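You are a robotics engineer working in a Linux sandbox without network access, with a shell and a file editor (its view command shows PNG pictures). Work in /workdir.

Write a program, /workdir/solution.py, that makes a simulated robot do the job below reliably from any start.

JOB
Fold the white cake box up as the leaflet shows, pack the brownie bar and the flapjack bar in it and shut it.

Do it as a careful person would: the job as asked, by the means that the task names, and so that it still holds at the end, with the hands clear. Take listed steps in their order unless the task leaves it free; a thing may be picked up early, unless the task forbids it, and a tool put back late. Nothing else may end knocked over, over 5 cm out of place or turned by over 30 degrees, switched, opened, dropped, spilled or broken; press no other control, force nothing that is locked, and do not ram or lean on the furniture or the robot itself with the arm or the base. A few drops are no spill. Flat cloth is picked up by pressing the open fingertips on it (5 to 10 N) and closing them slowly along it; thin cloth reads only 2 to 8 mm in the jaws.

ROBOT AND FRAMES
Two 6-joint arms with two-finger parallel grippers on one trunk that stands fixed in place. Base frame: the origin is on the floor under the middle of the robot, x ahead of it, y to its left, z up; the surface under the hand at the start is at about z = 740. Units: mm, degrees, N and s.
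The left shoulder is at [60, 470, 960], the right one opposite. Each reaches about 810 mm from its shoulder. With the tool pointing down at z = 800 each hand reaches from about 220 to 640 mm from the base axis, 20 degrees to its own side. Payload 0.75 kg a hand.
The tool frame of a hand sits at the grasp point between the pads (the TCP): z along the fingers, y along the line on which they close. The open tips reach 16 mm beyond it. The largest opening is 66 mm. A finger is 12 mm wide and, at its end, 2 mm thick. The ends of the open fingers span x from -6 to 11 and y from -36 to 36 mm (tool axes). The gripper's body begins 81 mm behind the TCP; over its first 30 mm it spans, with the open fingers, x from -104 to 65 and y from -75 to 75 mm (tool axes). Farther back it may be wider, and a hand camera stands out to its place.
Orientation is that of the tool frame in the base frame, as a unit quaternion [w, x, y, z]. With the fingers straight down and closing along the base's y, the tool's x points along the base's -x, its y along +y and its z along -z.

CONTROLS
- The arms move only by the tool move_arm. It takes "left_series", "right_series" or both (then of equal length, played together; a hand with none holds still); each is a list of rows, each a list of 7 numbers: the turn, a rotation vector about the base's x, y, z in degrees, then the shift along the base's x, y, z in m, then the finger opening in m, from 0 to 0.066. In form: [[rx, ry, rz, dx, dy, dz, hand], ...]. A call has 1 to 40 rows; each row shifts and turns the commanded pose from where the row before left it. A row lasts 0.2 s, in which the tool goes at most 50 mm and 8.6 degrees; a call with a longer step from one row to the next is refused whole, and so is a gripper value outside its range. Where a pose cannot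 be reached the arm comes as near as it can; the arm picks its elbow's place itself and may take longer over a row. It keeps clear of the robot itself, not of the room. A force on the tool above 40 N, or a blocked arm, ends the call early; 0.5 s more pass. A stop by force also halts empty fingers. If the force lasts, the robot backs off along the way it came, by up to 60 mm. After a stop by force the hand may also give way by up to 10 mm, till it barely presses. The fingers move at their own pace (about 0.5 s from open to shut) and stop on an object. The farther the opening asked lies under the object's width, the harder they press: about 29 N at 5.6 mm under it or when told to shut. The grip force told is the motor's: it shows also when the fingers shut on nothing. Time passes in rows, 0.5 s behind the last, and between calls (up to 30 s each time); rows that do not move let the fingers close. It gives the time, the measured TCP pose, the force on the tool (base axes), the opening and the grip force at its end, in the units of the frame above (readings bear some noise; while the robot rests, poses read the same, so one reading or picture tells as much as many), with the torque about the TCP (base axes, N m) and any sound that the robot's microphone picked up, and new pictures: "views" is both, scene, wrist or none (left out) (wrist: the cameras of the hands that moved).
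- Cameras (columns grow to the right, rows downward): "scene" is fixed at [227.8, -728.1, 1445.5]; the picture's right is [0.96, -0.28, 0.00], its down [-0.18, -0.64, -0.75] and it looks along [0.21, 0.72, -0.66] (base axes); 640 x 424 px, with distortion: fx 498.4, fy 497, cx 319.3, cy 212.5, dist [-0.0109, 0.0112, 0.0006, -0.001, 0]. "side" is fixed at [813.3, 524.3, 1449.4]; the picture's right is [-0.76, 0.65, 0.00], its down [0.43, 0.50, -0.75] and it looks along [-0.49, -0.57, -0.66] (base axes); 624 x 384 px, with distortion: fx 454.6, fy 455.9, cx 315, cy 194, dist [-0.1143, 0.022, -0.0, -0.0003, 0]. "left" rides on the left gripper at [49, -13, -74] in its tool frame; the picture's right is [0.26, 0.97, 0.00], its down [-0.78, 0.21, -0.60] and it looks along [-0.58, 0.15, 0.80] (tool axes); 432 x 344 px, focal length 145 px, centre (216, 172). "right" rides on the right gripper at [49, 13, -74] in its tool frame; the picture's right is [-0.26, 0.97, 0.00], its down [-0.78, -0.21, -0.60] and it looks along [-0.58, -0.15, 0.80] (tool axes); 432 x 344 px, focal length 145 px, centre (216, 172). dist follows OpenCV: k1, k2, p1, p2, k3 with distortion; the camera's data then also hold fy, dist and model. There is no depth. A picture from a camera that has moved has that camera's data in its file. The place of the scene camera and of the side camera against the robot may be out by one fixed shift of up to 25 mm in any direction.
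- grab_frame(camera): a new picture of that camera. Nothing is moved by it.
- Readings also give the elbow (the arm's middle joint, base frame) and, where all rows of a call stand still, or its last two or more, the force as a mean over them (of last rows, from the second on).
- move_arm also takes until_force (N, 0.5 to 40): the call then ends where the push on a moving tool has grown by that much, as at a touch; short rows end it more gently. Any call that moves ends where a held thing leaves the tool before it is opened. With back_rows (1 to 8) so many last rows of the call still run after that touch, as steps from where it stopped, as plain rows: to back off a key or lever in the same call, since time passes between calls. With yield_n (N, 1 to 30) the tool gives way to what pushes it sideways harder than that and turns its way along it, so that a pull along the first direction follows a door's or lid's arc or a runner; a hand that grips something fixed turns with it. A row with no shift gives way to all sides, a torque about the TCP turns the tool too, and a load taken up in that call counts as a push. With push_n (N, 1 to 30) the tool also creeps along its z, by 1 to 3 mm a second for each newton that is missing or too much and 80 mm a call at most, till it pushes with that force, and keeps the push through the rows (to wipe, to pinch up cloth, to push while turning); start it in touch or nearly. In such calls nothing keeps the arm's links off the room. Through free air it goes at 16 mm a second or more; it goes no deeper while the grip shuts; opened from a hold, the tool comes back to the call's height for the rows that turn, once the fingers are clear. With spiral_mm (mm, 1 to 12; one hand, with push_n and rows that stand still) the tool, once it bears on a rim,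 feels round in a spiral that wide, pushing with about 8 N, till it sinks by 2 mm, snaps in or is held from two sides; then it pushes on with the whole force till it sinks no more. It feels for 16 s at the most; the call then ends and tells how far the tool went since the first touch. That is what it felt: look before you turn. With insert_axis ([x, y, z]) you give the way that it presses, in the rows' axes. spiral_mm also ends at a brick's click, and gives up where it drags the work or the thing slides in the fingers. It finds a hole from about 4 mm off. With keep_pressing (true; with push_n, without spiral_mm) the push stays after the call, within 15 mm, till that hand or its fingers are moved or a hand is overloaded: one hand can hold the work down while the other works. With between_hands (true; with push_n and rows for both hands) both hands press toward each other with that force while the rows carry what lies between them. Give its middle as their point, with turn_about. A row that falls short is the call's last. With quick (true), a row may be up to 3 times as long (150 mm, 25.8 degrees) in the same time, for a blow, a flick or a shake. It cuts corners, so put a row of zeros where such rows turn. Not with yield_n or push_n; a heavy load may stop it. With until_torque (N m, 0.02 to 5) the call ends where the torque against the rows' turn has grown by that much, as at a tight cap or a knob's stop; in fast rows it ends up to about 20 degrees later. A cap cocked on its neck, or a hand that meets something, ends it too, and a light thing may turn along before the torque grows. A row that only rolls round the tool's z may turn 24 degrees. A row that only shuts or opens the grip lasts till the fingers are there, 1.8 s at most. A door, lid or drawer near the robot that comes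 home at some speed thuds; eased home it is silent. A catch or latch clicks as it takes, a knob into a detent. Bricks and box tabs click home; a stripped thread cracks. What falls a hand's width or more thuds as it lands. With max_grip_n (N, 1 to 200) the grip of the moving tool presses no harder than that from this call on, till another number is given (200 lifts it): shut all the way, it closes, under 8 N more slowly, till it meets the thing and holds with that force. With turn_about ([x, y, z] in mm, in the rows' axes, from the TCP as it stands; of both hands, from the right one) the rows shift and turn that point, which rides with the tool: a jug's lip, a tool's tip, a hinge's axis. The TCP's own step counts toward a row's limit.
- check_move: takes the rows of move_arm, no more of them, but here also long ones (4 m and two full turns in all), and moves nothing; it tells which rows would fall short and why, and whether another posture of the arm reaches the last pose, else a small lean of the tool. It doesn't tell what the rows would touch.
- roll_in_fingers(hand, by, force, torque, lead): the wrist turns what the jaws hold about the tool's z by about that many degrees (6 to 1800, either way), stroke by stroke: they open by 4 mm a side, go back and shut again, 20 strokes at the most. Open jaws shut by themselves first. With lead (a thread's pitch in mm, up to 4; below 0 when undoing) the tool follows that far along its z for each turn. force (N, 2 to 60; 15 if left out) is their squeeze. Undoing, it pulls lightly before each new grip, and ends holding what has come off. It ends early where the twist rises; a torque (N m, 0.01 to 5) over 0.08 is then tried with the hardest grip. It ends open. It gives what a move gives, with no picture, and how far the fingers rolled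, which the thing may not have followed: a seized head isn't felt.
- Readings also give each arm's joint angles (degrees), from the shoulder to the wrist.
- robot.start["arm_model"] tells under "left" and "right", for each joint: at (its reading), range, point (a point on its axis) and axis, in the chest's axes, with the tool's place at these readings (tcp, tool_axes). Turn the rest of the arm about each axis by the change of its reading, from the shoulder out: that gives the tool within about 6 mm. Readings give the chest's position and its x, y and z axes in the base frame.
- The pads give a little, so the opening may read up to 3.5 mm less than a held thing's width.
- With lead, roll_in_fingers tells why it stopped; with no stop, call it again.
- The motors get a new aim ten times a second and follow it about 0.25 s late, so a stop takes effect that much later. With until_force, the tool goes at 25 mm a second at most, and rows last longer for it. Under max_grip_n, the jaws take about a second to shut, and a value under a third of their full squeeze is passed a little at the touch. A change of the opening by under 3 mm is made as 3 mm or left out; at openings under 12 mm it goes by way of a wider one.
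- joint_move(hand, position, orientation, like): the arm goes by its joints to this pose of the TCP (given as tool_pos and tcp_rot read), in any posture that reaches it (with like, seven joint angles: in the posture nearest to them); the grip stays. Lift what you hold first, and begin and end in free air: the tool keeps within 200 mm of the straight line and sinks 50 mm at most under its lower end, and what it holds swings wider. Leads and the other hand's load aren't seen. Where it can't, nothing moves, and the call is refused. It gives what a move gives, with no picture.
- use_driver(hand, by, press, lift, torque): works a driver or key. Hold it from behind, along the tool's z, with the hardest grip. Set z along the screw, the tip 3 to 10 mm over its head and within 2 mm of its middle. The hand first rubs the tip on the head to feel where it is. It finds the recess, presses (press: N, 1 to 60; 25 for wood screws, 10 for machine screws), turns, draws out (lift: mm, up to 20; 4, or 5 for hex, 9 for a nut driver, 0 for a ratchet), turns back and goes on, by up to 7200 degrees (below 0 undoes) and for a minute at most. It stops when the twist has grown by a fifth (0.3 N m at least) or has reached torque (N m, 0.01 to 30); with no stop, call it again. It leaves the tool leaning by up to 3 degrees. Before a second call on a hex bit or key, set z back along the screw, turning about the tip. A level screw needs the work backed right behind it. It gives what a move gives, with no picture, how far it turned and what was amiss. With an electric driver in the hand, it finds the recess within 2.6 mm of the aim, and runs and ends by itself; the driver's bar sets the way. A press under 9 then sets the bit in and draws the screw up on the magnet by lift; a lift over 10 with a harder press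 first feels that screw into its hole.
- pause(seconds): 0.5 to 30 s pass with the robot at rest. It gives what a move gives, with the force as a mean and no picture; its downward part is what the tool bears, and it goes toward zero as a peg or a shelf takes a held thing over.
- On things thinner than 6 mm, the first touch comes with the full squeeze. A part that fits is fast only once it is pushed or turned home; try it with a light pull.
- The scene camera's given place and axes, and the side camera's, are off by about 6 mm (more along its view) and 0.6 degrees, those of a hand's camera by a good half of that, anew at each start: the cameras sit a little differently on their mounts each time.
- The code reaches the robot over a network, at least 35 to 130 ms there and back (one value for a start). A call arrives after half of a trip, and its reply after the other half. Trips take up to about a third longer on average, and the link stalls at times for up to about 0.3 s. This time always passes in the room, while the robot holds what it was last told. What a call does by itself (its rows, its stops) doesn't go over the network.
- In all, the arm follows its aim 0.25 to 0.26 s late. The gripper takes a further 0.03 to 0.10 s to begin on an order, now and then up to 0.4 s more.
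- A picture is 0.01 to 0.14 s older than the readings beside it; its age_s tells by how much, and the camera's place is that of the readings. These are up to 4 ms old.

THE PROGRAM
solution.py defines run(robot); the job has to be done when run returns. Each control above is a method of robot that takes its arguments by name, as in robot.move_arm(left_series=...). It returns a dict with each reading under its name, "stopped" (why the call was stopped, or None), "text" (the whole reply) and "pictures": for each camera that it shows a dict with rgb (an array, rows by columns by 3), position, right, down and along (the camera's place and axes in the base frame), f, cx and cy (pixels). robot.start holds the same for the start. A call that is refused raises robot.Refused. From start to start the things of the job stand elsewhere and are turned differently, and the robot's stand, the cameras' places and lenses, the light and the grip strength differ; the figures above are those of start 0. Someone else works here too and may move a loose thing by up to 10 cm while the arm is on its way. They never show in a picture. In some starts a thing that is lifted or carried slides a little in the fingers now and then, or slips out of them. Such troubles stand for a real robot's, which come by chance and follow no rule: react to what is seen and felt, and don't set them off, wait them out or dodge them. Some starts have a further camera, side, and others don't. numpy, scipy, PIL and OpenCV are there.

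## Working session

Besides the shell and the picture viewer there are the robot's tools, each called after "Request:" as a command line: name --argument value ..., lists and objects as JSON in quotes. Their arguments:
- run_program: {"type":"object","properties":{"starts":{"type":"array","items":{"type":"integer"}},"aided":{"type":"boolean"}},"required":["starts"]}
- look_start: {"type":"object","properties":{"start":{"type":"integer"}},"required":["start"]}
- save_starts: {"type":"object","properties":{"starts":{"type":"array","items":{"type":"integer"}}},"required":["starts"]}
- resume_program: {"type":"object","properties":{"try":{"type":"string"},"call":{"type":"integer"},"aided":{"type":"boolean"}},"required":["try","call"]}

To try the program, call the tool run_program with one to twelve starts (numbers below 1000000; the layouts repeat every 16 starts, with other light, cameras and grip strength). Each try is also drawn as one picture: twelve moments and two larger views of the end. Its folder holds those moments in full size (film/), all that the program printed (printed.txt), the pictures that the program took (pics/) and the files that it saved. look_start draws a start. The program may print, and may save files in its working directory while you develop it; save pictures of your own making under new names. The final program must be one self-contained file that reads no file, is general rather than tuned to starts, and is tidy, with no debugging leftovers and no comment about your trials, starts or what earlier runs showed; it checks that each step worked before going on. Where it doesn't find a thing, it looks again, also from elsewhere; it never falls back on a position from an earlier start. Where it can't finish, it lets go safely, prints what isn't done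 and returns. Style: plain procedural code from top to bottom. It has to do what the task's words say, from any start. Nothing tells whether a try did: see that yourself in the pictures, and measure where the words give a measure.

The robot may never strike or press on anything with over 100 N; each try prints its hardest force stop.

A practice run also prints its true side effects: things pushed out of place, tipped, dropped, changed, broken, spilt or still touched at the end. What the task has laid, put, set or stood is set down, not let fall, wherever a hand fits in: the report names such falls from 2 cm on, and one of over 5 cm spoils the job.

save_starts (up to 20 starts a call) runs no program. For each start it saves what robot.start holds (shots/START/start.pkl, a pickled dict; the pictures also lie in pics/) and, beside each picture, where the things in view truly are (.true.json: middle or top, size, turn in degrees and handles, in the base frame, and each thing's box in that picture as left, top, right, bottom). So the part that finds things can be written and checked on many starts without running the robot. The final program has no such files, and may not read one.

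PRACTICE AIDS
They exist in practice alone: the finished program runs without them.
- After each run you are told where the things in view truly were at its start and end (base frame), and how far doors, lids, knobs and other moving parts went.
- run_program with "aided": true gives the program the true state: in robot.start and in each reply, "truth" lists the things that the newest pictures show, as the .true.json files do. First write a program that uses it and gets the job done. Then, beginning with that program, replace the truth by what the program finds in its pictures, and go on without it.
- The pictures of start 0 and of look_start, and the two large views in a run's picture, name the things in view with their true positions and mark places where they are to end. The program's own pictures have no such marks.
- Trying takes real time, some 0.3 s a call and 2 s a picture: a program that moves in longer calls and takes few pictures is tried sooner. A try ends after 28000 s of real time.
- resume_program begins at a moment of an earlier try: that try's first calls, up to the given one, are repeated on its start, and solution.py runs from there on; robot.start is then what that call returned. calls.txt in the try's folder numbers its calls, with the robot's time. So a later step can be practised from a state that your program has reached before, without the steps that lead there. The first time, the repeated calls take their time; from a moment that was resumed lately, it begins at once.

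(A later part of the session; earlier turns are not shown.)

```bash
cd /workdir; cat src/2vis.py
```

```text
# ---------------------------------------------------------------- the blank

# Box frame: origin under the middle of the floor, Y toward the front wall, X across, Z up.
CARD = 3.0
BASE = (0.0, 0.0, 0.0)                      # the pose (x, y, yaw) whose frame is the base's, lifted to the table
BAR = np.array([46.0, 100.0, 18.0])
BAR_OUTLINE = np.array([(-23, -50, 0), (23, -50, 0), (23, 50, 0), (-23, 50, 0)], float)
BAR_END = np.array([(-23, 19), (23, 19), (23, 50), (-23, 50)], float)


def panels():
    """Each panel of the flat blank: its parent, the direction away from its hinge, and its corners from the hinge round."""
    def whole(*half):
        return list(half) + [(-x, y) for x, y in half[::-1]]

    table = {"floor": (None, (0, 0), whole((81.5, -86.7), (81.5, 86.7))),
             "front": ("floor", (0, 1), whole((83.3, 86.7), (83.3, 139.7))),
             "top": ("front", (0, 1), whole((83.3, 139.7), (83.3, 146.3))),
             "inner": ("top", (0, 1), whole((79.2, 146.3), (76.1, 198.8), (62, 198.8), (62, 201.7),
                                            (28, 201.7), (28, 198.8))),
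             "back": ("floor", (0, -1), whole((81.8, -86.7), (81.8, -139.7))),
             "lid": ("back", (0, -1), whole((77.1, -139.7), (77.1, -303))),
             "flap": ("lid", (0, -1), whole((72.7, -303), (60.7, -347.9)))}
    ear = np.array([(83, 83.2), (83, 143.6), (123, 143.6), (133.1, 123.5), (133.1, 83.2)])
    wing = np.array([(77.1, -145.5), (91.7, -150.7), (106.6, -166.6), (122.4, -195.2), (122.4, -278.9), (77.1, -296.6)])
    for side in (-1, 1):
        table["side", side] = "floor", (side, 0), np.array([(81.5, -84), (135, -84), (135, 84), (81.5, 84)]) * [side, 1]
        table["wing", side] = "lid", (side, 0), wing * [side, 1]
        for end in (-1, 1):
            table["ear", side, end] = ("side", side), (0, end), ear * [side, end]
    return {name: (parent, np.array([*outward, 0.0]), np.c_[corners, np.full(len(corners), CARD / 2)])
            for name, (parent, outward, corners) in table.items()}


def border(corners, spacing=6.0):
    """Points round a panel, with the border's direction at each."""
    points, along = [], []
    for a, b in zip(corners, np.roll(corners, -1, 0)):
        length = np.linalg.norm(b - a)
        if length > 10:
            for t in np.linspace(2.5 / length, 1 - 2.5 / length, max(2, int(length / spacing))):
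                points.append(a + t * (b - a))
                along.append((b - a) / length)
    return np.array(points), np.array(along)


PANELS = panels()
BORDERS = {name: border(corners) for name, (_, _, corners) in PANELS.items()}


def place_of(pose):
    """Origin and axes of something that lies on the table at (x, y, yaw in degrees)."""
    return np.array([pose[0], pose[1], TABLE]), turn([0, 0, np.radians(pose[2])])


def to_base(pose, points):
    origin, axes = place_of(pose)
    return origin + np.asarray(points, float) @ axes.T


def from_base(pose, points):
    origin, axes = place_of(pose)
    return (points - origin) @ axes


def folded(pose, folds):
    """Origin and axes that take each panel from the flat blank to its place, with the creases at these angles."""
    places = {"floor": place_of(pose)}
    for name, (parent, outward, corners) in PANELS.items():
        if parent:
            origin, axes = places[parent]
            bent = axes @ turn(np.array([outward[1], -outward[0], 0]) * np.radians(folds.get(name, 0)))
            places[name] = origin + (axes - bent) @ corners[0], bent
    return places


# ---------------------------------------------------------------- cameras

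def sort_pixels(camera, rgb):
    """Masks of table, card and bars.  White is what the camera's pictures have mostly shown as their brightest part."""
    soft = cv2.GaussianBlur(rgb, (0, 0), 1.2)
    light, tint, blue = soft.mean(2), *np.moveaxis(np.diff(np.log(soft + 4)), 2, 0)
    bright = light > np.percentile(light, 92)
    white = np.percentile(tint[bright], 30)
    whites = state[camera].setdefault("whites", [])
    whites.append((white, np.median(blue[bright & (np.abs(tint - white) < 0.05)])))
    tint, blue = (values - cast for values, cast in zip((tint, blue), np.median(whites, 0)))
    return {"table": (tint > 0.14) & (light > 25),
            "card": (np.abs(tint) < 0.08) & (light > 0.55 * np.percentile(light, 95)),
            "pale": (np.abs(tint) < 0.08) & (light > 0.36 * np.percentile(light, 95)),
            "brownie": (tint < -0.15) & (blue > -0.3) & (light > 20),
            "flapjack": (tint < -0.06) & (blue < -0.4)}


def views_in(reply):
    """The pictures of a reply, each with its camera's data and its pixels sorted by colour."""
    views = []
    for name, picture in (reply.get("pictures") or {}).items():
        view = {key: picture[key] for key in ("f", "fy", "cx", "cy", "dist") if key in picture}
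        place = np.array(picture["position"], float)
        axes = Rotation.from_matrix(np.column_stack([picture["right"], picture["down"], picture["along"]])).as_matrix()
        if name in HANDS:
            arm = state[name]
            p, R = forward(arm, arm["q"])[:2]
            place, axes = arm.setdefault("mount", (R.T @ (place - p), R.T @ axes))
            view["q"] = arm["q"].copy()
        else:
            state.setdefault(name, {"cal": np.zeros(6)})
        rgb = np.asarray(picture["rgb"], np.float32)
        view.update(name=name, place=place, axes=axes, rgb=rgb, red=cv2.GaussianBlur(rgb[..., 0], (0, 0), 0.6))
        view.update(sort_pixels(name, rgb))
        views.append(view)
    return views


def camera_pose(view, cal=None):
    cal = state[view["name"]]["cal"] if cal is None else cal
    p, R = true_pose(state[view["name"]], view["q"], cal) if "q" in view else (np.zeros(3), np.eye(3))
    return p + R @ (view["place"] + cal[-6:-3]), R @ turn(np.radians(cal[-3:])) @ view["axes"]


def project(view, points, pose=None):
    """Pixel (column, row) of each point; far outside the picture for points behind the camera."""
    place, axes = pose or camera_pose(view)
    local = (points - place) @ axes
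    x, y = (local[..., :2] / np.maximum(local[..., 2:], 1e-3)).T
    if "dist" in view:
        k1, k2, p1, p2, k3 = view["dist"]
        r = np.minimum(x * x + y * y, 1.5)
        gain = 1 + k1 * r + k2 * r ** 2 + k3 * r ** 3
        x, y = x * gain + 2 * p1 * x * y + p2 * (r + 2 * x * x), y * gain + p1 * (r + 2 * y * y) + 2 * p2 * x * y
    return np.array([view["f"] * x + view["cx"], view.get("fy", view["f"]) * y + view["cy"]]).T - 0.5


def sample(image, pixels, order=1):
    pixels = pixels.clip(-9, 3000)
    return map_coordinates(image, [pixels[..., 1], pixels[..., 0]], output=np.float32, order=order, cval=0)


def table_grid(middle, reach, cell):
    """Points on the table round (x, y), rows along x and columns along y."""
    x, y = np.meshgrid(*(np.arange(m - r, m + r, cell) for m, r in zip(middle, reach)), indexing="ij")
    return np.dstack([x, y, np.full(x.shape, TABLE)])


def best_match(seen, grid, shapes, margin, yaws, handicap=0.0):
    """Score and pose (x, y, yaw) at which `seen` is highest inside the shapes and lowest round them."""
    cell = grid[1, 0, 0] - grid[0, 0, 0]
    reach = int((np.linalg.norm(np.vstack(shapes), axis=1).max() + margin) / cell) + 1
    seen = np.pad(seen.astype(np.float32), reach)
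    disc = cv2.getStructuringElement(cv2.MORPH_ELLIPSE, (2 * int(margin / cell) + 1,) * 2)
    best = (-np.inf, None)
    for yaw in yaws:
        inside = np.zeros((2 * reach + 1, 2 * reach + 1), np.uint8)
        for shape in shapes:
            corners = shape @ place_of((0, 0, yaw))[1][:2, :2].T / cell + reach
            cv2.fillPoly(inside, [np.round(corners[:, ::-1] * 16).astype(np.int32)], 1, shift=4)
        around = cv2.dilate(inside, disc) - inside
        pattern = (inside / inside.sum() - around / around.sum()).astype(np.float32)
        score = cv2.matchTemplate(seen, pattern, cv2.TM_CCORR) - handicap
        spot = np.unravel_index(score.argmax(), score.shape)
        if score[spot] > best[0]:
            best = (score[spot], np.array([*grid[spot][:2], yaw]))
    return best


def search_bar(views, name, near=None, floor=0.0):
    """Score (1 at best) and pose of a bar's two coloured ends; its length lies along the pose's Y.

    Where only one end shows, two poses fit alike, and the one near the expected place is taken."""
    def match(grid, yaws):
        seen, count = 0.0, 0.0
        for view in views:
            low, high = (project(view, grid + [0, 0, floor + height]) for height in (1, BAR[2] - 1))
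            colour = np.minimum(sample(view[name], low), sample(view[name], high))
            other = np.maximum(*(sample(view["table"] | view["card"], pixels) for pixels in (low, high)))
            weight = view["f"] / np.linalg.norm(grid - camera_pose(view)[0], axis=2)
            seen, count = seen + colour * weight, count + np.maximum(colour, other) * weight
        handicap = 0.0 if near is None else 0.05 * (np.linalg.norm(grid[..., :2] - near[:2], axis=2) > 50)
        return best_match(seen / (count + 0.05), grid, [BAR_END, -BAR_END], 10, yaws, handicap)

    middle, reach = ((450, 0), (330, 560)) if near is None else (near[:2], (150, 150))
    rough = match(table_grid(middle, reach, 4.0), range(0, 180, 10))[1]
    return match(table_grid(rough[:2], (75, 75), 1.0), rough[2] + np.arange(-10, 10.1, 1.0))


# ---------------------------------------------------------------- finding and measuring the box

def search_blank(views):
    """Score and rough pose of the flat blank: where its outline has card inside and table outside."""
    grid = table_grid((450, -100), (410, 700), 5.0)
    seen = sum(sample(view["card"] * 1.0 - view["table"], project(view, grid), 0) for view in views)
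    shapes = [corners[:, :2] for _, _, corners in PANELS.values()]
    return best_match(np.clip(seen, -1.5, 1.5), grid, shapes, 25, range(-80, 81, 4))


def silhouette(view, places, camera):
    """The pixels that the box covers."""
    mask = np.zeros(view["red"].shape, np.uint8)
    for name, (origin, axes) in places.items():
        corners = PANELS[name][2]
        ring = np.linspace(corners, np.roll(corners, -1, 0), 8, axis=1).reshape(-1, 3) @ axes.T + origin
        pixels = project(view, ring, camera).clip(-4000, 4000)
        cv2.fillPoly(mask, [np.round(pixels * 16).astype(np.int32)], 1, shift=4)
    return cv2.morphologyEx(mask, cv2.MORPH_CLOSE, np.ones((3, 3), np.uint8))


def find_edges(view, places, reach):
    """The points of the panels' outline that show as card against table within `reach` pixels, and where they show."""
    camera, edges = camera_pose(view), []
    covered = silhouette(view, places, camera)
    steps = np.arange(-reach - 4, reach + 4.01, 0.5)
    for name in PANELS:
        (origin, axes), (flat, along) = places[name], BORDERS[name]
        flat = flat + [0, 0, np.sign((camera[0] - origin) @ axes[:, 2] - CARD / 2)]
        pixels = project(view, origin + flat @ axes.T, camera)
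        normal = (project(view, origin + (flat + along) @ axes.T, camera) - pixels)[:, ::-1] * [-1, 1]
        normal /= np.linalg.norm(normal, axis=1)[:, None] + 1e-9
        normal *= (sample(covered, pixels - 3.5 * normal, 0) - sample(covered, pixels + 3.5 * normal, 0))[:, None]
        line = pixels[:, None] + steps[None, :, None] * normal[:, None]
        red = sample(view["red"], line)
        fitting = sample(view["table"], line[:, 16:], 0) * sample(view["card"], line[:, :-16], 0)
        drop = (red[:, 7:-9] - red[:, 9:-7]) * fitting
        k = drop.argmax(1).clip(1, drop.shape[1] - 2)
        a, b, c = (drop[np.arange(len(k)), k + i] for i in (-1, 0, 1))
        found = (b > 8) & (a > 0) & (c > 0) & (b >= a) & (b >= c)
        offset = steps[k + 8] + 0.5 * np.clip(0.5 * (a - c) / np.minimum(a - 2 * b + c, -1e-6), -1, 1)
        edges.append((name, flat[found], (pixels + offset[:, None] * normal)[found], normal[found]))
    return edges


def edge_errors(view, edges, places, cal):
    points = np.vstack([places[name][0] + flat @ places[name][1].T for name, flat, _, _ in edges])
    seen, normal = (np.vstack([edge[i] for edge in edges]) for i in (2, 3))
    return ((project(view, points, camera_pose(view, cal)) - seen) * normal).sum(1)


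ARM_DOUBT = np.array([0.5, 0.5, 0.5, 2.5, 2.5, 2.5, 0.4, 0.4, 0.4, 5, 5, 3, 4, 4, 4, 0.7, 0.7, 0.7])
CAMERA_DOUBT = np.array([15, 15, 15, 0.7, 0.7, 0.7])


def fit_box(views, reaches, creases=(), calibrate=False):
    """Fit the box's pose and the angles of some creases, and if asked the errors of arms and cameras, to the pictures.

    Returns how many edge points of each picture agree with the fit."""
    def places_at(x):
        return folded(x[:3], {**state["folds"], **dict(zip(creases, x[3:]))})

    cameras = sorted({view["name"] for view in views}) if calibrate else []
    shape = 3 + len(creases)
    sizes = np.cumsum([shape] + [len(state[camera]["cal"]) for camera in cameras])
    slots = {camera: np.arange(sizes[i], sizes[i + 1]) for i, camera in enumerate(cameras)}
    x = np.concatenate([state["box"], [state["folds"].get(name, 0) for name in creases]]
                       + [state[camera]["cal"] for camera in cameras])
    prior = np.concatenate([x[:shape], np.zeros(len(x) - shape)])
    doubt = np.concatenate([[30, 30, 10], [3] * len(creases)]
                           + [ARM_DOUBT if camera in HANDS else CAMERA_DOUBT for camera in cameras])
    for reach in reaches:
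        scale = max(0.5, reach / 6)
        found = [find_edges(view, places_at(x), reach) for view in views]
        for _ in range(3):
            H, g, agreeing = np.diag(1.0 / doubt ** 2), (x - prior) / doubt ** 2, []
            trials = [places_at(y) for y in x[:shape] + 0.01 * np.eye(shape + 1, shape, -1)]
            for view, edges in zip(views, found):
                cal, slot = (x[slots[view["name"]]], slots[view["name"]]) if calibrate else (None, np.arange(0))
                errors = np.array([edge_errors(view, edges, places, cal) for places in trials]
                                  + [edge_errors(view, edges, trials[0], cal + step) for step in 0.01 * np.eye(len(slot))])
                e, J, slot = errors[0], (errors[1:] - errors[0]).T / 0.01, np.r_[0:shape, slot]
                weight = 1 / (1 + (e / scale) ** 2) / max(1.0, scale) ** 2
                H[np.ix_(slot, slot)] += J.T @ (J * weight[:, None])
                g[slot] += J.T @ (e * weight)
                agreeing.append(int((np.abs(e) < 1.5).sum()))
            x = x - np.linalg.solve(H, g)
        state["box"] = x[:3]
        state["folds"].update(zip(creases, x[3:shape]))
        for camera in cameras:
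            state[camera]["cal"] = x[slots[camera]]
    return np.array(agreeing)


def cover_of(views, poses):
    """For each pose of the box, as it is folded now, the shares of it that fall on card and on bare table.

    A panel counts for little in a picture that shows it edge-on."""
    points, normals, shares = [], [], 0.0
    for name, (origin, axes) in folded(BASE, state["folds"]).items():
        rim = BORDERS[name][0][::3]
        inward = PANELS[name][2].mean(0) - rim
        points += list(origin + (rim + 6 * inward / np.linalg.norm(inward, axis=1)[:, None]) @ axes.T - [0, 0, TABLE])
        normals += [axes[:, 2]] * len(rim)
    points = np.array(points)
    placed = np.array([to_base(pose, points) for pose in poses])
    for view in views:
        rays = points - from_base(state["box"], camera_pose(view)[0])
        facing = np.abs((rays * normals).sum(1)) / np.linalg.norm(rays, axis=1)
        pixels, weight = project(view, placed), np.interp(facing, (0.15, 0.4), (0, 1))
        shares += np.array([(sample(view[kind], pixels, 0) * weight).mean(1) for kind in ("pale", "table")])
    return shares / len(views)


def search_box(views):
    """The pose, within a good hand's width of the last, at which the box covers the most card and the least table."""
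    pose = state["box"]
    for steps in ((20, 20, 6), (4, 4, 1.2)):
        poses = pose + np.array(list(itertools.product(range(-7, 8), repeat=3))) * steps
        card, table = cover_of(views, poses)
        pose = poses[np.argmax(card - 5 * table)]
    return pose


def read_creases(views, creases):
    """Set a chain of creases to the angles at which their panels cover the most card and the least bare table."""
    moving = {creases[0]}
    for panel, (parent, _, _) in PANELS.items():
        if parent in moving:
            moving.add(panel)
    options = list(itertools.product(*(range(0, 121, 30 if name in ("top", "inner") else 6) for name in creases)))
    trials = [folded(state["box"], {**state["folds"], **dict(zip(creases, angles))}) for angles in options]
    scores = -3.0 * np.abs(np.array(options) - [state["folds"].get(name, 0) for name in creases]).sum(1)
    for view in views:
        camera = camera_pose(view)
        still = silhouette(view, {panel: trials[0][panel] for panel in PANELS if panel not in moving}, camera)
        evidence = (view["pale"] * over_table(view, camera) - view["table"] * 1.0) * (1 - cv2.dilate(still, np.ones((5, 5))))
        origin, axes = trials[0][creases[0]]
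        pixel = np.linalg.norm(origin + axes @ PANELS[creases[0]][2].mean(0) - camera[0]) / view["f"]
        scores += [pixel ** 2 * (evidence * silhouette(view, {panel: places[panel] for panel in moving}, camera)).sum()
                   for places in trials]
    state["folds"].update(zip(creases, options[scores.argmax()]))


def read_ear(view, name):
    """The angle at which an ear's top edge lies along a thin brown line, as the card's cut edges show; 0 if none does."""
    rgb = cv2.GaussianBlur(view["rgb"], (0, 0), 0.7)
    rgb /= np.median(rgb[view["card"]], 0) if view["card"].any() else 255
    brown = cv2.morphologyEx(np.maximum(rgb[..., 0] - rgb[..., 2], 0), cv2.MORPH_TOPHAT, np.ones((9, 9)))
    near = np.exp(-(cv2.distanceTransform((brown < 0.06).astype(np.uint8), cv2.DIST_L2, 3) / 3) ** 2)
    corners = PANELS[name][2]
    edge = np.vstack([np.linspace(corners[4], corners[3], 9)[2:], np.linspace(corners[3], corners[2], 5)[1:]])
    best = (0.45, 0)
    for angle in range(-45, 121, 5):
        origin, axes = folded(state["box"], {**state["folds"], name: angle})[name]
        for shift in itertools.product(range(-6, 7, 2), range(-6, 7, 2), [0]):
            best = max(best, (sample(near, project(view, origin + shift + edge @ axes.T)).mean(), angle))
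    return best[1]


# ---------------------------------------------------------------- the table

TABLE_GRID = table_grid((450, -50), (400, 750), 5.0)


def map_table(views, covered):
    """Keep how far each point is from the nearest one that isn't bare table; the covered outlines count as bare."""
    votes = sum(sample(view["table"] * 1.0 - view["pale"], project(view, TABLE_GRID), 0) for view in views)
    bare = (votes > 0).astype(np.uint8)
    for outline in covered:
        corners = np.round((outline[:, :2] - TABLE_GRID[0, 0, :2])[:, ::-1] / 5).astype(np.int32)
        cv2.polylines(cv2.fillPoly(bare, [corners], 1), [corners], True, 1, 5)
    bare = cv2.morphologyEx(cv2.morphologyEx(bare, cv2.MORPH_CLOSE, np.ones((5, 5))), cv2.MORPH_OPEN, np.ones((5, 5)))
    state["room"] = 5 * (cv2.distanceTransform(bare, cv2.DIST_L2, 5) - cv2.distanceTransform(1 - bare, cv2.DIST_L2, 5))


def room_at(points):
    """Distance from these points to the end of the bare table, below zero beyond it."""
    return sample(state["room"], (points[..., :2] - TABLE_GRID[0, 0, :2])[..., ::-1] / 5)


def over_table(view, camera):
    """The pixels that would show bare table if the box were gone."""
    rows, columns = np.indices(view["red"].shape)
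    rays = np.dstack([columns - view["cx"], rows - view["cy"], np.full(rows.shape, view["f"])]) @ camera[1].T
    return 1.0 * (room_at(camera[0] + rays * (TABLE - camera[0][2]) / np.minimum(rays[..., 2:], -1e-3)) > 15)
```

```bash
cd /workdir; grep -n -A40 "STEP 13" runs/173_start244/out.txt | cut -c1-200 | head -70
```

```text
92:STEP 13 fold_ear -1 1 ok call 283 t=584 cpu=1 peak 24 r fold_ear:1183>travel:355 | RFE=88
93-  #287 located [394.6 -18.   -2.5] dbox [ 3.4 -3.  -0.5] bare 0.000 | 
94-  LIFT IW True [1 w4 g7][-3 w1 g8] 
95-STEP 14 lift_flap IW ok call 296 t=606 cpu=0 peak 29 l lift_flap:1096 | IW=7
96-  #300 located [394.  -18.8  -2.4] dbox [ 4.  -2.2 -0.6] bare 0.003 | 
97-  LIFT IW True [1 w0 g8][-4 w-1 g8] 
98-STEP 15 lift_flap IW ok call 309 t=624 cpu=0 peak 29 l lift_flap:1096 | IW=14
99-  #312 located [394.4 -18.   -2.5] dbox [ 3.6 -3.  -0.5] bare 0.029 FW 31/-0 | 
100-STEP 16 raise_front ok call 313 t=624 cpu=0 peak 0 l lift_flap:1096 | 
101-  #327 grip pinch_wall:1235 1.90 32.20
102-  PRINT Cut short in logged: the inner wall doesn't lie against the front wall
103-  #330 grip back_off:1559 1.90 33.20
104-  STOP 331 back_off:1560 stopped in row 7 (left hand): the force on the tool passed its limit at 40 N (the readings are  [ 11. -11.   1.] [3. 3. 1.]
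105-  PRINT Backing off: stopped in row 7 (left hand): the force on the tool passed its limit at 40 N (the readings are from after the 
106-  #340 grip back_off:1559 0.00 23.00
107-  SEARCH [394.4 -18.   -2.5] -> [382.4 -14.    2.3]
108-  RETRY roll_front 1
109-  #348 located [385.3 -15.    2.4] dbox [ 3.7 -3.  -0.4] bare 0.000 FW 5/0 WT 1/1 IW 1/14 | LFE=86 LBE=86
110-  #352 located [385.6 -15.    2.3] dbox [ 3.4 -3.  -0.3] bare 0.000 | LS=77
111-  #371 grip pinch_wall:1235 2.10 19.00
112-  PRINT Cut short in logged: the inner wall doesn't lie against the front wall
113-  #378 grip back_off:1559 0.00 26.00
114-  SEARCH [385.6 -15.    2.3] -> [385.6 -11.    2.3]
115-  RETRY roll_front 2
116-  #386 located [385.5 -14.6   2.4] dbox [ 4.5 -3.4 -0.4] bare 0.000 FW 6/0 WT 1/1 IW 1/14 | LFE=89
117-  #390 located [385.7 -14.5   2.3] dbox [ 4.3 -3.5 -0.3] bare 0.000 | 
118-  #410 grip pinch_wall:1235 1.90 32.40
119-  PRINT Cut short in logged: the inner wall doesn't lie against the front wall
120-  #413 grip back_off:1559 1.90 33.20
121-  STOP 414 back_off:1560 stopped in row 6 (left hand): the force on the tool passed its limit at 40 N (the readings are  [  9. -10.   1.] [ 3.  2. -0.]
122-  PRINT Backing off: stopped in row 6 (left hand): the force on the tool passed its limit at 40 N (the readings are from after the 
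123-  #423 grip back_off:1559 0.00 23.20
124-  SEARCH [385.7 -14.5   2.3] -> [385.7 -10.5   4.7]
125-  RETRY roll_front 3
126-  #431 located [379.   -9.3   6.3] dbox [ 4.  -3.7 -0.3] bare 0.000 FW 6/1 WT 2/1 IW 2/14 | LFE=87 RBE=85
127-  #435 located [379.3  -9.3   6.2] dbox [ 3.7 -3.7 -0.2] bare 0.000 | 
128-  #454 grip pinch_wall:1235 1.90 32.10
129-  PRINT Cut short in logged: the inner wall doesn't lie against the front wall
130-  #461 grip back_off:1559 0.00 26.00
131-  SEARCH [379.3  -9.3   6.2] -> [379.3  -9.3   6.2]
132-  #471 located [379.3  -8.    6.2] dbox [ 4.7 -3.  -0.2] bare 0.000 | LFE=89
```

```bash
cd /workdir; cat src/3bars.py
```

```text
# ---------------------------------------------------------------- poses and looks

BARS = ("brownie", "flapjack")
# Fingertips, finger direction and closing direction of the right hand's calibration poses.
SURVEY = [((330, -180, 90), (0.2, 0.8, -1), (0, 1, 0)), ((420, -220, 130), (-0.5, 0.7, -1), (1, 0, 0)),
          ((400, -80, 100), (0, 0, -1), (1, 0, 0)), ((330, 20, 90), (0.4, -0.2, -1), (1, 1, 0)),
          ((370, -160, 100), (-0.5, -0.5, -1), (-1, 0, 0)), ((420, -80, 160), (-0.5, 0.7, -1), (-1, -1, 0)),
          ((380, 20, 160), (0.6, 0.4, -1), (-1, -1, 0)), ((350, -190, 160), (0.6, -0.6, -1), (-1, -1, 0)),
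          ((330, -280, 230), (0, 0.15, -1), (0, 1, 0))]
# For each part of the work: the place of the box at which the arms reach best, the span of y in which they still
# reach, and the points of the box frame that need bare table under them (the card's corners, the hands' low parts).
FRONT_END = [(135, 144), (79, 202), (0, 215)]
LID_END = [(-135, -144), (-122, -279), (122, -279), (-61, -348), (61, -348)]
WORK = {"sides": ((390, -100), (-140, -70), FRONT_END + LID_END + [(170, -55), (175, -222), (165, -305)]),
        "front": ((390, -10), (-30, 20), FRONT_END + LID_END + [(175, 222)]),
        "lid": ((390, 100), (75, 120), LID_END + [(-55, 70), (55, 70), (160, -268), (0, -480)])}


def at(tip, z, y, opening=0.0, finger=0, on=None):
    """A waypoint with the fingertips (or the one on this side of the jaws) at a point of the box frame."""
    origin, axes = place_of(state["box"] if on is None else on)
    R = axes @ frame(z, np.asarray(y, float))
    return origin + axes @ tip - R @ (TIP + [0, finger * opening / 2, 0]), R, opening


def mirrored(hand, tip, z, y):
    """A pose given for the right hand, as it is for this hand."""
    flip = np.array([1, 1 if hand == "right" else -1, 1])
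    return flip * tip, flip * z, flip * y * flip[1]


def drawn_back(hand):
    """Waypoints that draw the fingers back the way they point."""
    p, R = state[hand]["goal"]
    return [(p + [0, 0, 8], R, None), (p + [0, 0, 30] - 60 * R[:, 2], R, None)]


def let_go(hand):
    """If the fingertips press on something, take the push off them and draw them back."""
    if state[hand]["push"].any():
        bear(hand, 0)
        move(**{hand: drawn_back(hand)}, step=12)


def rest(*hands, **options):
    """Take hands up and aside, where their cameras overlook the table."""
    ways = {}
    for hand in hands:
        let_go(hand)
        up = raised(state[hand]["goal"], 130)
        ways[hand] = [up] + swing(hand, at(*mirrored(hand, (340, -340, 175), (0, 0.85, -1), ALONG_Y), 66, on=BASE), up)
    return move(**ways, step=35, degrees=8, **options)


def look():
    return [view for camera in ("scene", *HANDS)
            for view in views_in(take_readings(state["robot"].grab_frame(camera=camera)))]


def calibrate(poses):
    """Find the flat blank, the errors of the arms and cameras from pictures of it, and the bare table round it."""
    overview, views = views_in(rest(*HANDS, views="both")), []
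    for hand in HANDS:
        for pose in poses:
            way = swing(hand, at(*mirrored(hand, *pose), 66, on=(0, -30, 0)))
            views += views_in(move(**{hand: way}, step=35, degrees=8, views="wrist"))
        overview += views_in(rest(hand, views="wrist"))
    state["box"] = search_blank(overview + views)[1]
    fit_box(overview, (20, 14, 9, 5), calibrate=True)
    agreeing = fit_box(overview + views, (20, 14, 9, 5, 3, 3), calibrate=True)
    for hand in HANDS:
        state[hand]["goal"] = true_pose(state[hand], state[hand]["q"])
    bars = [search_bar(overview, name) for name in BARS]
    map_table(overview + views, [to_base(state["box"], corners) for _, _, corners in PANELS.values()]
              + [to_base(pose, BAR_OUTLINE) for score, pose in bars if score > 0.3])
    return np.sum(agreeing < 25) <= len(agreeing) // 5


def choose_places():
    """Settle where the box is to lie for each part of the work."""
    for part, (best, (low, high), points) in WORK.items():
        places = np.array(list(itertools.product(range(best[0], best[0] + 16, 5), range(low, high + 1, 5))))
        lacking = np.maximum(10 - room_at(places[:, None] + np.array(points)), 0)
        state[part] = np.array([*places[np.argmin((lacking ** 2).sum(1) + 0.1 * ((places - best) ** 2).sum(1))], 0.0])
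    return True


def locate_box(*creases):
    """Look where the box lies and how a chain of creases stands; returns the first one's angle."""
    views = look()
    if creases:
        read_creases(views, creases)
    fit_box(views, (14, 8, 4, 3), creases)
    # The right camera sees a raised lid from below, where it takes on the table's colour.
    card, table = cover_of(views[:2] if "back" in state["folds"] else views, [state["box"]])
    if table / (card + table + 0.02) > 0.11 + 0.02 * state["attempt"]:
        raise Failed("the box isn't where it was")
    return state["folds"][creases[0]] if creases else None


def find_box_again():
    """Search for the box round its last place, and keep the pose that more of its edges agree with."""
    views, fits = look(), []
    for state["box"] in (state["box"], search_box(views)):
        fits.append((fit_box(views, (14, 8, 4, 3)).sum(), *state["box"]))
    state["box"] = np.array(max(fits)[1:])


def lies_at(pose, within, degrees):
    return np.all(np.abs(state["box"] - pose) < [within, within, degrees])


# ---------------------------------------------------------------- the bars

BAR_GRIP = 3.5      # N, well under what dents cake


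def overlook(point):
    """A picture from the left hand, as nearly over this point as it reaches with ease."""
    shoulder = state["left"]["point"][1][:2]
    tip = shoulder + (point[:2] - shoulder) * min(0.95, 560 / np.linalg.norm(point[:2] - shoulder))
    return views_in(travel("left", at((*tip, 130), (0.1, -0.15, -1), ALONG_Y, 66, on=BASE), 130, views="wrist"))


def find_bar(name, views):
    """Pose of a bar, from these pictures if they show it clearly, or else from over the likely places."""
    score, pose = search_bar(views, name)
    for point in (pose, state["box"], (350, 300), (550, 250), (500, 0)):
        if score > 0.55:
            break
        score, pose = max((score, pose), search_bar(overlook(np.array(point)), name), key=lambda match: match[0])
    if score < 0.4:
        raise Failed("the %s bar isn't seen" % name)
    return pose


def over_bar(pose, height, lean, opening=66):
    """Waypoint of a hand across a bar, with a lean across and along it and its lowest corner at this height."""
    return at((0, 0, height + 25 * abs(lean[0]) + 4 * lean[1]), (lean[0], -lean[1], -1), ALONG_X, opening, on=pose)


def plan_carry(pose, goals):
    """The hand, the way round and the lean with which a bar and one of the goals are reached."""
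    for hand, across, along in itertools.product(HANDS, (0, 0.12, -0.12), (0, 0.3, 0.55, 0.85)):
        def rolls(places):
            found = [(place, [posture(hand, over_bar(place, height, (across, along))) for height in (5, 75)])
                     for place in places]
            return [(abs(q[0][5] - 0.5), place) for place, q in found if all(a is not None and a[2] > 0.4 for a in q)]

        ends = [rolls([place + [0, 0, half] for place in places for half in (0, 180)]) for places in ([pose], goals)]
        if all(ends):
            return (hand, *(min(end, key=lambda option: option[0])[1] for end in ends), (across, along))
    return None


def holds_bar(hand):
    return 34 < state[hand]["width"] < 50


def set_down(hand, goal, lean, height, floor):
    """Carry the bar in the fingers to a pose at this height, and lower it onto what lies there."""
    up = raised(state[hand]["goal"], height)
    move(**{hand: [up] + [raised(step, height) for step in swing(hand, over_bar(goal, height, lean, 0), up)]}, step=20)
    settle(hand, within=2)
    if not holds_bar(hand):
        raise Failed("a bar slipped out of the fingers")
    move(**{hand: over_bar(goal, 4 + floor, lean, 0)}, step=6, free=False)


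def carry_bar(name, pose, goals, floor=0.0, height=15.0):
    """Pick a bar up lightly and set it down at a goal.

    One that is out of reach is only drawn nearer, and nothing is done if it isn't found under the hand."""
    for _ in range(4):
        plan = plan_carry(pose, goals)
        if plan is None:
            fetch_bar(pose)
            return
        hand, pose, goal, lean = plan
        hover = over_bar(pose, 36, lean)
        if np.linalg.norm(hover[0] - state[hand]["goal"][0]) > 40:
            rest(HANDS[hand == "left"])
            travel(hand, hover, 90)
        score, seen = search_bar(views_in(move(**{hand: swing(hand, hover)}, views="wrist")), name, pose)
        seen[2] = pose[2] + (seen[2] - pose[2] + 90) % 180 - 90
        agrees, pose = np.abs(seen - pose).max() < 8, seen
        # An upright hand sees both ends of a bar under it; a new place is not taken on one end alone.
        if score < (0.28 if agrees or lean[1] > 0.5 else 0.55):
            return
        if agrees:
            break
    else:
        return
    move(**{hand: over_bar(pose, 28, lean)})
    settle(hand, within=2)
    move(**{hand: over_bar(pose, 5, lean)}, step=8)
    grip(hand, 0, BAR_GRIP)
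    if holds_bar(hand):
        try:
            set_down(hand, goal, lean, height, floor)
        except Failed:
            if holds_bar(hand):
                set_down(hand, pose, lean, height, 0)
            raise
    grip(hand, 55 if floor else 66)
    move(**{hand: raised(state[hand]["goal"], 80)}, step=12)


def fetch_bar(pose):
    """Draw a bar that is too far off to be gripped toward the left arm, with the fingertips lightly on its near end."""
    shoulder = np.array([*state["left"]["point"][1][:2], TABLE])
    spot = min((to_base(pose, (0, end, 0)) - shoulder for end in (-37, 37)), key=np.linalg.norm)
    away, far = unit(spot), np.linalg.norm(spot)

    def fingers(distance, height, press=0.0):
        z = DOWN + np.interp(distance, (560, 680, 720, 745), (0.3, 0.7, 1.0, 1.3)) * away
        return *at((*(shoulder + distance * away)[:2], height), z, np.cross(away, DOWN), on=BASE), press * DOWN

    rest("right")
    travel("left", fingers(far, 45), 110)
    move(left=fingers(far, 28))
    settle("left", within=2)
    pull = [fingers(far - way, BAR[2], min(4.0, 2.0 + 0.5 * state["attempt"])) for way in range(0, 91, 15)]
    move(left=[fingers(far, BAR[2])] + pull + [fingers(far - 90, 45)], step=5, free=False)


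def hindrance(poses, other, margin):
    """For each pose of a bar, how far it reaches into the work's room, toward the other bar or off the bare table."""
    corners = np.array([to_base(pose, BAR_OUTLINE) for pose in poses])
    depth = 0
    for box, across, ahead in ((state["box"], 160, 225), (state["front"], 190, 285)):
        local = from_base(box, corners)
        depth = np.maximum(depth, np.minimum(across - np.abs(local[..., 0]), ahead - local[..., 1]).max(1) + margin)
    if not margin:
        return depth
    crowding = np.maximum(115 - np.linalg.norm(poses[:, :2] - other[:2], axis=1), 0)
    return depth + 3 * crowding + 3 * np.maximum(15 - room_at(corners).min(1), 0)


def clear_bars():
    """Put the bars that lie where the box is worked on aside, and bring far ones within reach."""
    spots = np.array(list(itertools.product(range(280, 641, 15), range(60, 401, 15), (90, 60, 120, 30, 150))), float)
    spots = spots[np.abs(np.linalg.norm(spots[:, :2] - state["left"]["point"][1][:2], axis=1) - 450) < 170]
    for _ in range(9):
        views = views_in(rest(*HANDS, views="both"))
        bars = {name: find_bar(name, views) for name in BARS}
        for name, other in (BARS, BARS[::-1]):
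            costs = hindrance(spots, bars[other], 12)
            best = np.argsort(costs + np.linalg.norm((spots - [450, 320, 90]) * [0.03, 0.03, 0.02], axis=1))[:3]
            if hindrance([bars[name]], bars[other], 0)[0] > costs[best].max() or not plan_carry(bars[name], spots[best]):
                carry_bar(name, bars[name], spots[best])
                break
        else:
            break
    rest(*HANDS)


# ---------------------------------------------------------------- sliding the flat blank

def slide(goal, spots):
    """Press the shut fingers on spots of the card and slide it to a pose."""
    leans = {"left": (0.1, -0.45, -1), "right": (0, 0.1, -1)}

    def fingers(pose, height, force=(0, 0, 0)):
        return {hand: (*at((*to_base(pose, (*spot, 0))[:2], height), leans[hand], ALONG_Y, on=BASE), force)
                for hand, spot in spots.items()}

    start = state["box"].copy()
    for hand, pose in fingers(start, 30).items():
        travel(hand, pose)
    locate_box()
    start = state["box"].copy()
    move(**fingers(start, 12), step=8)
    move(**fingers(start, 2), step=5, free=False)
    # A short way is lost in the joints' give, so it is made longer by a detour.
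    middle = (start + goal) / 2 + [0, 25 * (np.linalg.norm((goal - start)[:2]) < 40), 0]
    path = [fingers(start, 2, 14 * DOWN)]
    for a, b in ((start, middle), (middle, goal)):
        count = int(np.abs((b - a) / [12, 12, 3]).max()) + 2
        path += [fingers(pose, 2, 6 * unit([*(b - a)[:2], 0]) + 14 * DOWN) for pose in np.linspace(a, b, count)[1:]]
    move(**{hand: [poses[hand] for poses in path + [fingers(goal, 3), fingers(goal, 12)]] for hand in spots}, free=False)
    state["box"] = goal.copy()
    move(**fingers(goal, 70), step=15)


def bring_blank():
    """Slide the flat blank to its first work place, with the bars out of its way."""
    clear_bars()
    locate_box()
    if not lies_at(state["sides"], 10, 3):
        box = state["box"]
        spots = [(0, y) for y in range(165, -286, -15) if to_base(box, (0, y, 0))[0] > min(285, box[0] - 1)]
        way, shoulder = np.linspace(box, state["sides"], 21), state["left"]["point"][1]
        beyond = np.array([np.linalg.norm((to_base(pose, (*spots[0], 0)) - shoulder)[:2]) - 645 for pose in way])
        if beyond[0] > 0:
            slide(box + [*unit((state["sides"] - box)[:2]) * (beyond[0] + 30), 0], {"right": (0, 0)})
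        else:
            slide(way[beyond <= 0][-1], {"left": spots[0], "right": spots[-1]})
        rest(*HANDS)
        locate_box()
    return lies_at(state["sides"], 10 + state["attempt"], 3 + 0.4 * state["attempt"])
```

```bash
cd /workdir; cat src/1core.py; cat look1.py
```

```text
"""Fold the white cake box, pack the brownie bar and the flapjack bar in it, and shut it."""

import contextlib
import itertools

import numpy as np
import cv2
from scipy.ndimage import map_coordinates
from scipy.spatial.transform import Rotation

# ---------------------------------------------------------------- geometry

HANDS = ("left", "right")
TABLE = 740.0
DOWN, ALONG_X, ALONG_Y = np.array([0, 0, -1.0]), np.array([1.0, 0, 0]), np.array([0, 1.0, 0])
TIP = np.array([3.5, 0.0, 16.0])            # middle of the shut fingers' edge, tool frame
JOINTS = [0, 1, 3, 4, 5, 6]                 # the readings list a fixed joint too
STIFFNESS = np.array([200.0, 260, 230, 70, 150, 70])    # N m per radian at each joint
HOLD = 24.0                                 # N with which a hand keeps the card in place
state = {}


class Failed(Exception):
    """A step could not be carried through."""


class Slipped(Failed):
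    """A move ended because something left the fingers."""


def unit(v):
    v = np.asarray(v, float)
    return v / np.linalg.norm(v)


def turn(rotvec):
    return cv2.Rodrigues(np.asarray(rotvec, float))[0]


def rotvec(R):
    return Rotation.from_matrix(R).as_rotvec()


def frame(z, y):
    """Tool axes with the fingers along z, closing as nearly along y as can be."""
    z = unit(z)
    y = unit(y - z * np.dot(y, z))
    return np.column_stack([np.cross(y, z), y, z])


def read_pose(reply, hand):
    w, x, y, z = reply[hand + "_tcp_rot"]
    return np.array(reply[hand + "_tool_pos"], float), Rotation.from_quat([x, y, z, w]).as_matrix()


# ---------------------------------------------------------------- arm model

def forward(arm, q):
    """TCP, tool axes, joint points and joint axes at the joint angles q."""
    R, t, points, axes = np.eye(3), np.zeros(3), np.empty((6, 3)), np.empty((6, 3))
    for i in range(6):
        points[i], axes[i] = R @ arm["point"][i] + t, R @ arm["axis"][i]
        R = R @ turn(arm["axis"][i] * (q[i] - arm["at"][i]))
        t = points[i] - R @ arm["point"][i]
    return R @ arm["tcp"] + t, R @ arm["axes"], points, axes


def inverse(arm, p, R, q):
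    """Joint angles near q for a pose, and the distance that is left."""
    q, (low, high) = q.copy(), arm["range"].T
    for _ in range(40):
        p0, R0, points, axes = forward(arm, q)
        error = np.concatenate([p - p0, 200 * cv2.Rodrigues(R @ R0.T)[0].ravel()])
        if np.abs(error).max() < 0.01:
            break
        J = np.vstack([np.cross(axes, p0 - points).T, 200 * axes.T])
        while True:     # joints at the end of their range are left out, one by one
            step = np.linalg.solve(J.T @ J + np.eye(6), J.T @ error)
            blocked = np.abs(step) * np.where(step < 0, q <= low, q >= high)
            if blocked.max() < 1e-9:
                break
            J[:, blocked.argmax()] = 0
        q = np.clip(q + step * min(1, 0.4 / (np.abs(step).max() + 1e-12)), low, high)
    return q, np.linalg.norm(error)


def gravity(arm, q):
    """Rough torque of the arm's own weight at each joint, N m."""
    p, R, points, axes = forward(arm, q)
    masses = ((1, 0.8, 0.3 * points[1] + 0.7 * points[2]), (2, 0.32, (points[2] + points[3]) / 2),
              (3, 0.41, 0.3 * points[3] + 0.7 * points[4]), (4, 0.12, (points[4] + points[5]) / 2),
              (5, 0.6, p + R @ [-20, 0, -105]))
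    torque = np.zeros(6)
    for last, mass, at in masses:
        lever = at - points[:last + 1]
        torque[:last + 1] += 0.00981 * mass * (axes[:last + 1, 1] * lever[:, 0] - axes[:last + 1, 0] * lever[:, 1])
    return torque


def true_pose(arm, q, cal=None):
    """Where the TCP really is at the joint readings q.  cal: joint zeros, tilt and shift of the foot, camera mount."""
    cal = arm["cal"] if cal is None else cal
    p, R = forward(arm, q + np.radians(cal[:6]))[:2]
    tilt, foot = turn(np.radians(cal[6:9])), arm["point"][1]
    return foot + tilt @ (p - foot) + cal[9:12], tilt @ R


def joints_for(arm, p, R, q):
    """Joint readings at which the TCP really has this pose."""
    cal = arm["cal"]
    tilt, foot, zero = turn(np.radians(cal[6:9])), arm["point"][1], np.radians(cal[:6])
    q, left = inverse(arm, foot + tilt.T @ (p - foot - cal[9:12]), tilt.T @ R, q + zero)
    return q - zero, left


def take_readings(reply):
    state["clicks"] += str(reply.get("heard")).count("click")
    for hand in HANDS:
        arm = state[hand]
        if hand + "_tool_pos" in reply:
            q = np.radians(np.array(reply[hand + "_joint angles"])[JOINTS])
            p, R = read_pose(reply, hand)
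            for _ in range(2):
                p0, R0, points, axes = forward(arm, q)
                J = np.vstack([np.cross(axes, p0 - points).T, 80 * axes.T])
                q = q + np.linalg.solve(J.T @ J + 1500 * np.eye(6), J.T @ np.r_[p - p0, 80 * rotvec(R @ R0.T)])
            arm.update(q=q, width=reply[hand + "_width"], force=np.array(reply[hand + "_wrist_force"], float))
    return reply


def set_up(robot):
    state.clear()
    state.update(robot=robot, part=None, folds={}, tilts={}, bends={}, clicks=0, attempt=0, firmness=1.0)
    start = robot.start
    chest = np.array([0, 0, round(start["chest position"][2])])
    for hand in HANDS:
        model = start["arm_model"][hand]
        state[hand] = {
            "at": np.radians(np.array(model["at"])[JOINTS]),
            "range": np.radians(np.array(model["range"])[JOINTS]),
            "point": np.array(model["point"])[JOINTS] + chest,
            "axis": np.array([unit(a) for a in np.array(model["axis"])[JOINTS]]),
            "tcp": np.array(model["tcp"]) + chest,
            "axes": Rotation.from_matrix(np.array(model["tool_axes"]).T).as_matrix(),
            "cal": np.zeros(18),
            "lead": np.zeros((2, 6)),
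            "astray": False,
            "opening": float(start[hand + "_width"])}
        state[hand]["range"][2, 0] = 0.35       # the elbow is never quite stretched
    take_readings(start)
    for hand in HANDS:
        take_as_idle(state[hand])


# ---------------------------------------------------------------- motion

def dead_band(arm, q):
    """How far the command has to lead each joint to move it down (row 0) and up (row 1)."""
    torque = gravity(arm, q)
    sag = -torque * [0, 0.21, 0.12, 0.5, 0.1, 0]
    friction = np.array([0.18, 0.45 + 0.1 * abs(torque[1]), 0.55, 0.2, 0.27, 0.25])
    return np.radians([sag - friction, sag + friction]) + arm["lead"]


def take_as_idle(arm):
    """Take the arm's command to be the one that just holds it where it is."""
    arm["lead"] -= arm["lead"].mean(0)
    arm.update(aim=arm["q"] + dead_band(arm, arm["q"]).mean(0), goal=true_pose(arm, arm["q"]), push=np.zeros(3))


def interpolate(hand, way, step, degrees):
    """Short steps from the hand's last goal through waypoints (position, axes, opening[, force of the fingertips])."""
    arm = state[hand]
    (p0, R0), w0, f0, poses = arm["goal"], arm["opening"], arm["push"], []
    for p, R, w, *force in way:
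        p, R, w = p0 if p is None else np.asarray(p, float), R0 if R is None else R, w0 if w is None else w
        f = np.asarray(force[0], float) if force else np.zeros(3)
        rv = rotvec(R @ R0.T)
        a, b = p0 + R0 @ TIP, p + R @ TIP
        n = int(max(np.linalg.norm(b - a) / step, np.degrees(np.linalg.norm(rv)) / degrees, np.linalg.norm(f - f0) / 8)) + 1
        for t in np.arange(1, n + 1) / n:
            Rt = turn(rv * t) @ R0
            poses.append((a + t * (b - a) - Rt @ TIP, Rt, w, f0 + t * (f - f0)))
        p0, R0, w0, f0 = p, R, w, f
    return poses


def force_lead(arm, q, force):
    """How far the command has to lead each joint for the fingertips to push with this force."""
    p, R, points, axes = forward(arm, q)
    return np.cross(axes, p + R @ TIP - points) @ force * state["firmness"] / 1000 / STIFFNESS


def rows_for(hand, poses):
    """move_arm rows that lead the joints through the poses, with their friction fed forward."""
    arm = state[hand]
    q, at, aim, rows = arm["q"], arm["q"].copy(), arm["aim"].copy(), []
    p0, R0 = forward(arm, aim)[:2]
    way, push = np.zeros(6), arm["push"]
    for p, R, w, force in poses:
        q, left = joints_for(arm, p, R, q)
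        if left > 3 + 0.4 * max(0, (p + R @ TIP)[2] - TABLE - 20):
            raise Failed("the %s hand can't reach %s" % (hand, np.round(p)))
        band = dead_band(arm, q) + force_lead(arm, q, force)
        moved = np.abs(q - at) > np.radians([0.04, 0.05, 0.08, 0.15, 0.1, 0.2])
        urged = np.where(moved, q - at, force_lead(arm, q, force - push))
        driven = np.abs(urged) > 0.0006
        way = np.where(driven, np.sign(urged), way)
        at, push = np.where(moved, q, at), force
        aim = np.where(driven, q + np.where(way > 0, band[1], band[0]), np.clip(aim, at + band[0], at + band[1]))
        p1, R1 = forward(arm, aim)[:2]
        rv = np.degrees(rotvec(R1 @ R0.T))
        n = int(max(np.linalg.norm(p1 - p0) / 48, np.linalg.norm(rv) / 8.4)) + 1
        rows += [[*(rv / n).tolist(), *((p1 - p0) / n / 1000).tolist(), min(66.0, max(0.0, float(w))) / 1000]] * n
        p0, R0 = p1, R1
    return rows, {"aim": aim, "wanted": q, "way": way, "goal": poses[-1][:2], "opening": poses[-1][2],
                  "push": poses[-1][3]}


def send(series, **options):
    """Play rows.  A stop leaves both arms idle where they are, so a hand that held the card down has to press again."""
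    reply = take_readings(state["robot"].move_arm(**{hand + "_series": rows for hand, rows in series.items()}, **options))
    if reply["stopped"] or "out of reach" in reply["text"]:
        held = {hand: state[hand]["push"] @ DOWN for hand in HANDS if hand not in series and state[hand]["push"].any()}
        for hand in HANDS:
            take_as_idle(state[hand])
            state[hand]["astray"] = True
        for hand, force in held.items():
            press_down(hand, min(force, HOLD))
        why = reply["stopped"] or "a row was out of reach"
        if "left the tool" in why:
            raise Slipped(why)
        state["firmness"] = max(0.5, state["firmness"] - 0.15)
        raise Failed(why)
    return reply


def move(left=None, right=None, step=25.0, degrees=6.0, free=True, views=None, **options):
    """Move the hands through their waypoints; in free air the friction estimate learns from the result."""
    series, plans = {}, {}
    for hand, way in (("left", left), ("right", right)):
        if way is not None:
            way = [way] if isinstance(way, tuple) else way
            series[hand], plans[hand] = rows_for(hand, interpolate(hand, way, step, degrees))
    count = max(len(rows) for rows in series.values()) + 1
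    for rows in series.values():
        rows += [[0.0] * 6 + [rows[-1][6]]] * (count - len(rows))
    for first in range(0, count, 40):
        if views and first + 40 >= count:
            options["views"] = views
        reply = send({hand: rows[first:first + 40] for hand, rows in series.items()}, **options)
    for hand, plan in plans.items():
        arm = state[hand]
        arm.update(plan)
        if free and arm["astray"]:
            arm["aim"], arm["astray"] = arm["aim"] + arm["q"] - plan["wanted"], False
        elif free:
            miss = np.clip(plan["wanted"] - arm["q"], -0.03, 0.03)
            arm["lead"] += miss * np.where(plan["way"] == [[-1], [1]], 0.8, 0.4) * (plan["way"] != 0)
    return reply


def shift_aim(hand, aim, push):
    """Take the command to these joint angles while the fingertips rest on something."""
    arm = state[hand]
    (p0, R0), (p1, R1) = forward(arm, arm["aim"])[:2], forward(arm, aim)[:2]
    row = [*(np.degrees(rotvec(R1 @ R0.T)) / 4).tolist(), *((p1 - p0) / 4000).tolist(), float(arm["opening"]) / 1000]
    send({hand: [row] * 4})
    arm.update(aim=aim, goal=true_pose(arm, arm["q"]), push=push)


def bear(hand, force):
    """Let the fingertips push down with this force on what they touch, beyond the joints' friction."""
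    arm = state[hand]
    lead, band = force_lead(arm, arm["q"], force * DOWN), dead_band(arm, arm["q"])
    shift_aim(hand, arm["q"] + lead + band.mean(0) + np.clip(lead / 0.003, -1, 1) * (band[1] - band[0]) / 2, force * DOWN)


def press_down(hand, force=HOLD):
    """Push down till this force is read, friction included; so a push can come close to the force stop and stay under it."""
    arm = state[hand]
    for _ in range(3):
        lacking = (force * DOWN + arm["force"]) * [0.35, 0.35, 0.8]
        shift_aim(hand, arm["aim"] + force_lead(arm, arm["q"], lacking), force * DOWN)


def brush(hand, way, **options):
    """Move along the card that the other hand holds down; go on if the jaws nip it in passing and lose it again."""
    for rest_of_way in (way, way[-1], way[-1], way[-1]):
        with contextlib.suppress(Slipped):
            return move(**{hand: rest_of_way}, free=False, **options)
    raise Failed("the card keeps catching in the jaws")


def grip(hand, opening, force=200):
    """Set the opening and the limit of the squeeze; returns the width reached."""
    state[hand]["opening"] = opening
    return send({hand: [[0.0] * 6 + [opening / 1000]] * 2}, max_grip_n=force)[hand + "_width"]


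def dwell(seconds=7.0):
    """Wait; a crease that is kept bent meanwhile sets."""
    take_readings(state["robot"].pause(seconds=seconds))


def tip_of(hand):
    p, R = true_pose(state[hand], state[hand]["q"])
    return p + R @ TIP


def miss_of(hand):
    p, R = state[hand]["goal"]
    return tip_of(hand) - (p + R @ TIP)


def settle(*hands, within=1.2, tries=4):
    """Repeat the last goal till the fingertips are on it."""
    for _ in range(tries):
        off = [hand for hand in hands if np.linalg.norm(miss_of(hand)) > within]
        if not off:
            break
        move(**{hand: (None, None, None) for hand in off})


def posture(hand, pose):
    """Joint angles for a pose with the wrist bent the usual way, or None if it is out of reach."""
    arm = state[hand]
    for roll in (0.0, 2.0, -2.0):
        q, left = joints_for(arm, *pose[:2], np.array([0.9, 0.4, 1.3, 0.0, 1.0, roll]))
        if left < 0.5 and q[4] > 0.15 and abs(q[3]) < 2.4 and abs(q[5]) < 2.95:
            return q
    return None


def swing(hand, pose, start=None):
    """Waypoints that take the arm to a pose by its joints."""
    arm = state[hand]
    q0 = joints_for(arm, *(start or arm["goal"])[:2], arm["q"])[0]
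    q1 = posture(hand, pose)
    if q1 is None:
        raise Failed("the %s hand can't reach %s" % (hand, np.round(pose[0])))
    count = int(np.abs(q1 - q0).max() / 0.1) + 1
    return [(*true_pose(arm, q0 + (q1 - q0) * (i + 1) / count), pose[2]) for i in range(count)]


def raised(pose, height):
    """The pose with its fingertips at least this high over the table."""
    p, R = pose[:2]
    return p + [0, 0, max(0.0, TABLE + height - (p + R @ TIP)[2])], R, pose[2] if len(pose) > 2 else None


def travel(hand, pose, height=110.0, **options):
    """Go up to a safe height, across, and down to the pose."""
    up = raised(state[hand]["goal"], height)
    return move(**{hand: [up] + swing(hand, raised(pose, height), up) + [pose]}, step=35, degrees=8, **options)
import sys, pickle, numpy as np, cv2
src = open('solution.py').read().split('HARNESS = ')[0]
exec(src)
run, cp, calls = sys.argv[1], sys.argv[2], list(map(int, sys.argv[3:]))
LOG = pickle.load(open(f'runs/{run}/log.pkl', 'rb'))
state.update(pickle.load(open(f'runs/{run}/cp_{cp}.pkl', 'rb'))[1])
rows = []
for c in calls:
    ent = [e for e in LOG if c - 2 <= e[0] <= c]
    views = []
    for n, r, q, box, folds, w in ent:
        for h in HANDS: state[h]['q'] = q[h]
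        views += views_in(r)
    state['box'] = ent[0][3].copy(); state['folds'] = dict(ent[0][4])
    print(c, ent[0][5], state['box'])
    read_creases(views, ('back', 'lid')); print(' read', state['folds']['back'], state['folds']['lid'])
    print(fit_box(views, (14, 8, 4, 3), ('back', 'lid')), state['box'], state['folds']['back'], state['folds']['lid'])
    ims = []
    for v in views:
        print(' ', v['name'], cover_of([v], [state['box']]))
        im = v['rgb'].copy(); im = (255 * (im / 255) ** 0.7).astype('u1')[..., ::-1].copy()
        m = im.copy(); m[v['table']] = (0, 160, 0); m[v['pale']] = (255, 255, 255)
        for name, (o, a) in folded(state['box'], state['folds']).items():
            px = project(v, o + PANELS[name][2] @ a.T).clip(-3000, 3000)
            for i in (im, m): cv2.polylines(i, [px.round().astype(np.int32)], True, (0, 0, 255), 1)
        ims.append(np.vstack([cv2.resize(i, (i.shape[1] * 400 // i.shape[0], 400)) for i in (im, m)]))
    rows.append(np.hstack(ims))
cv2.imwrite('v/a.png', np.vstack(rows))
```

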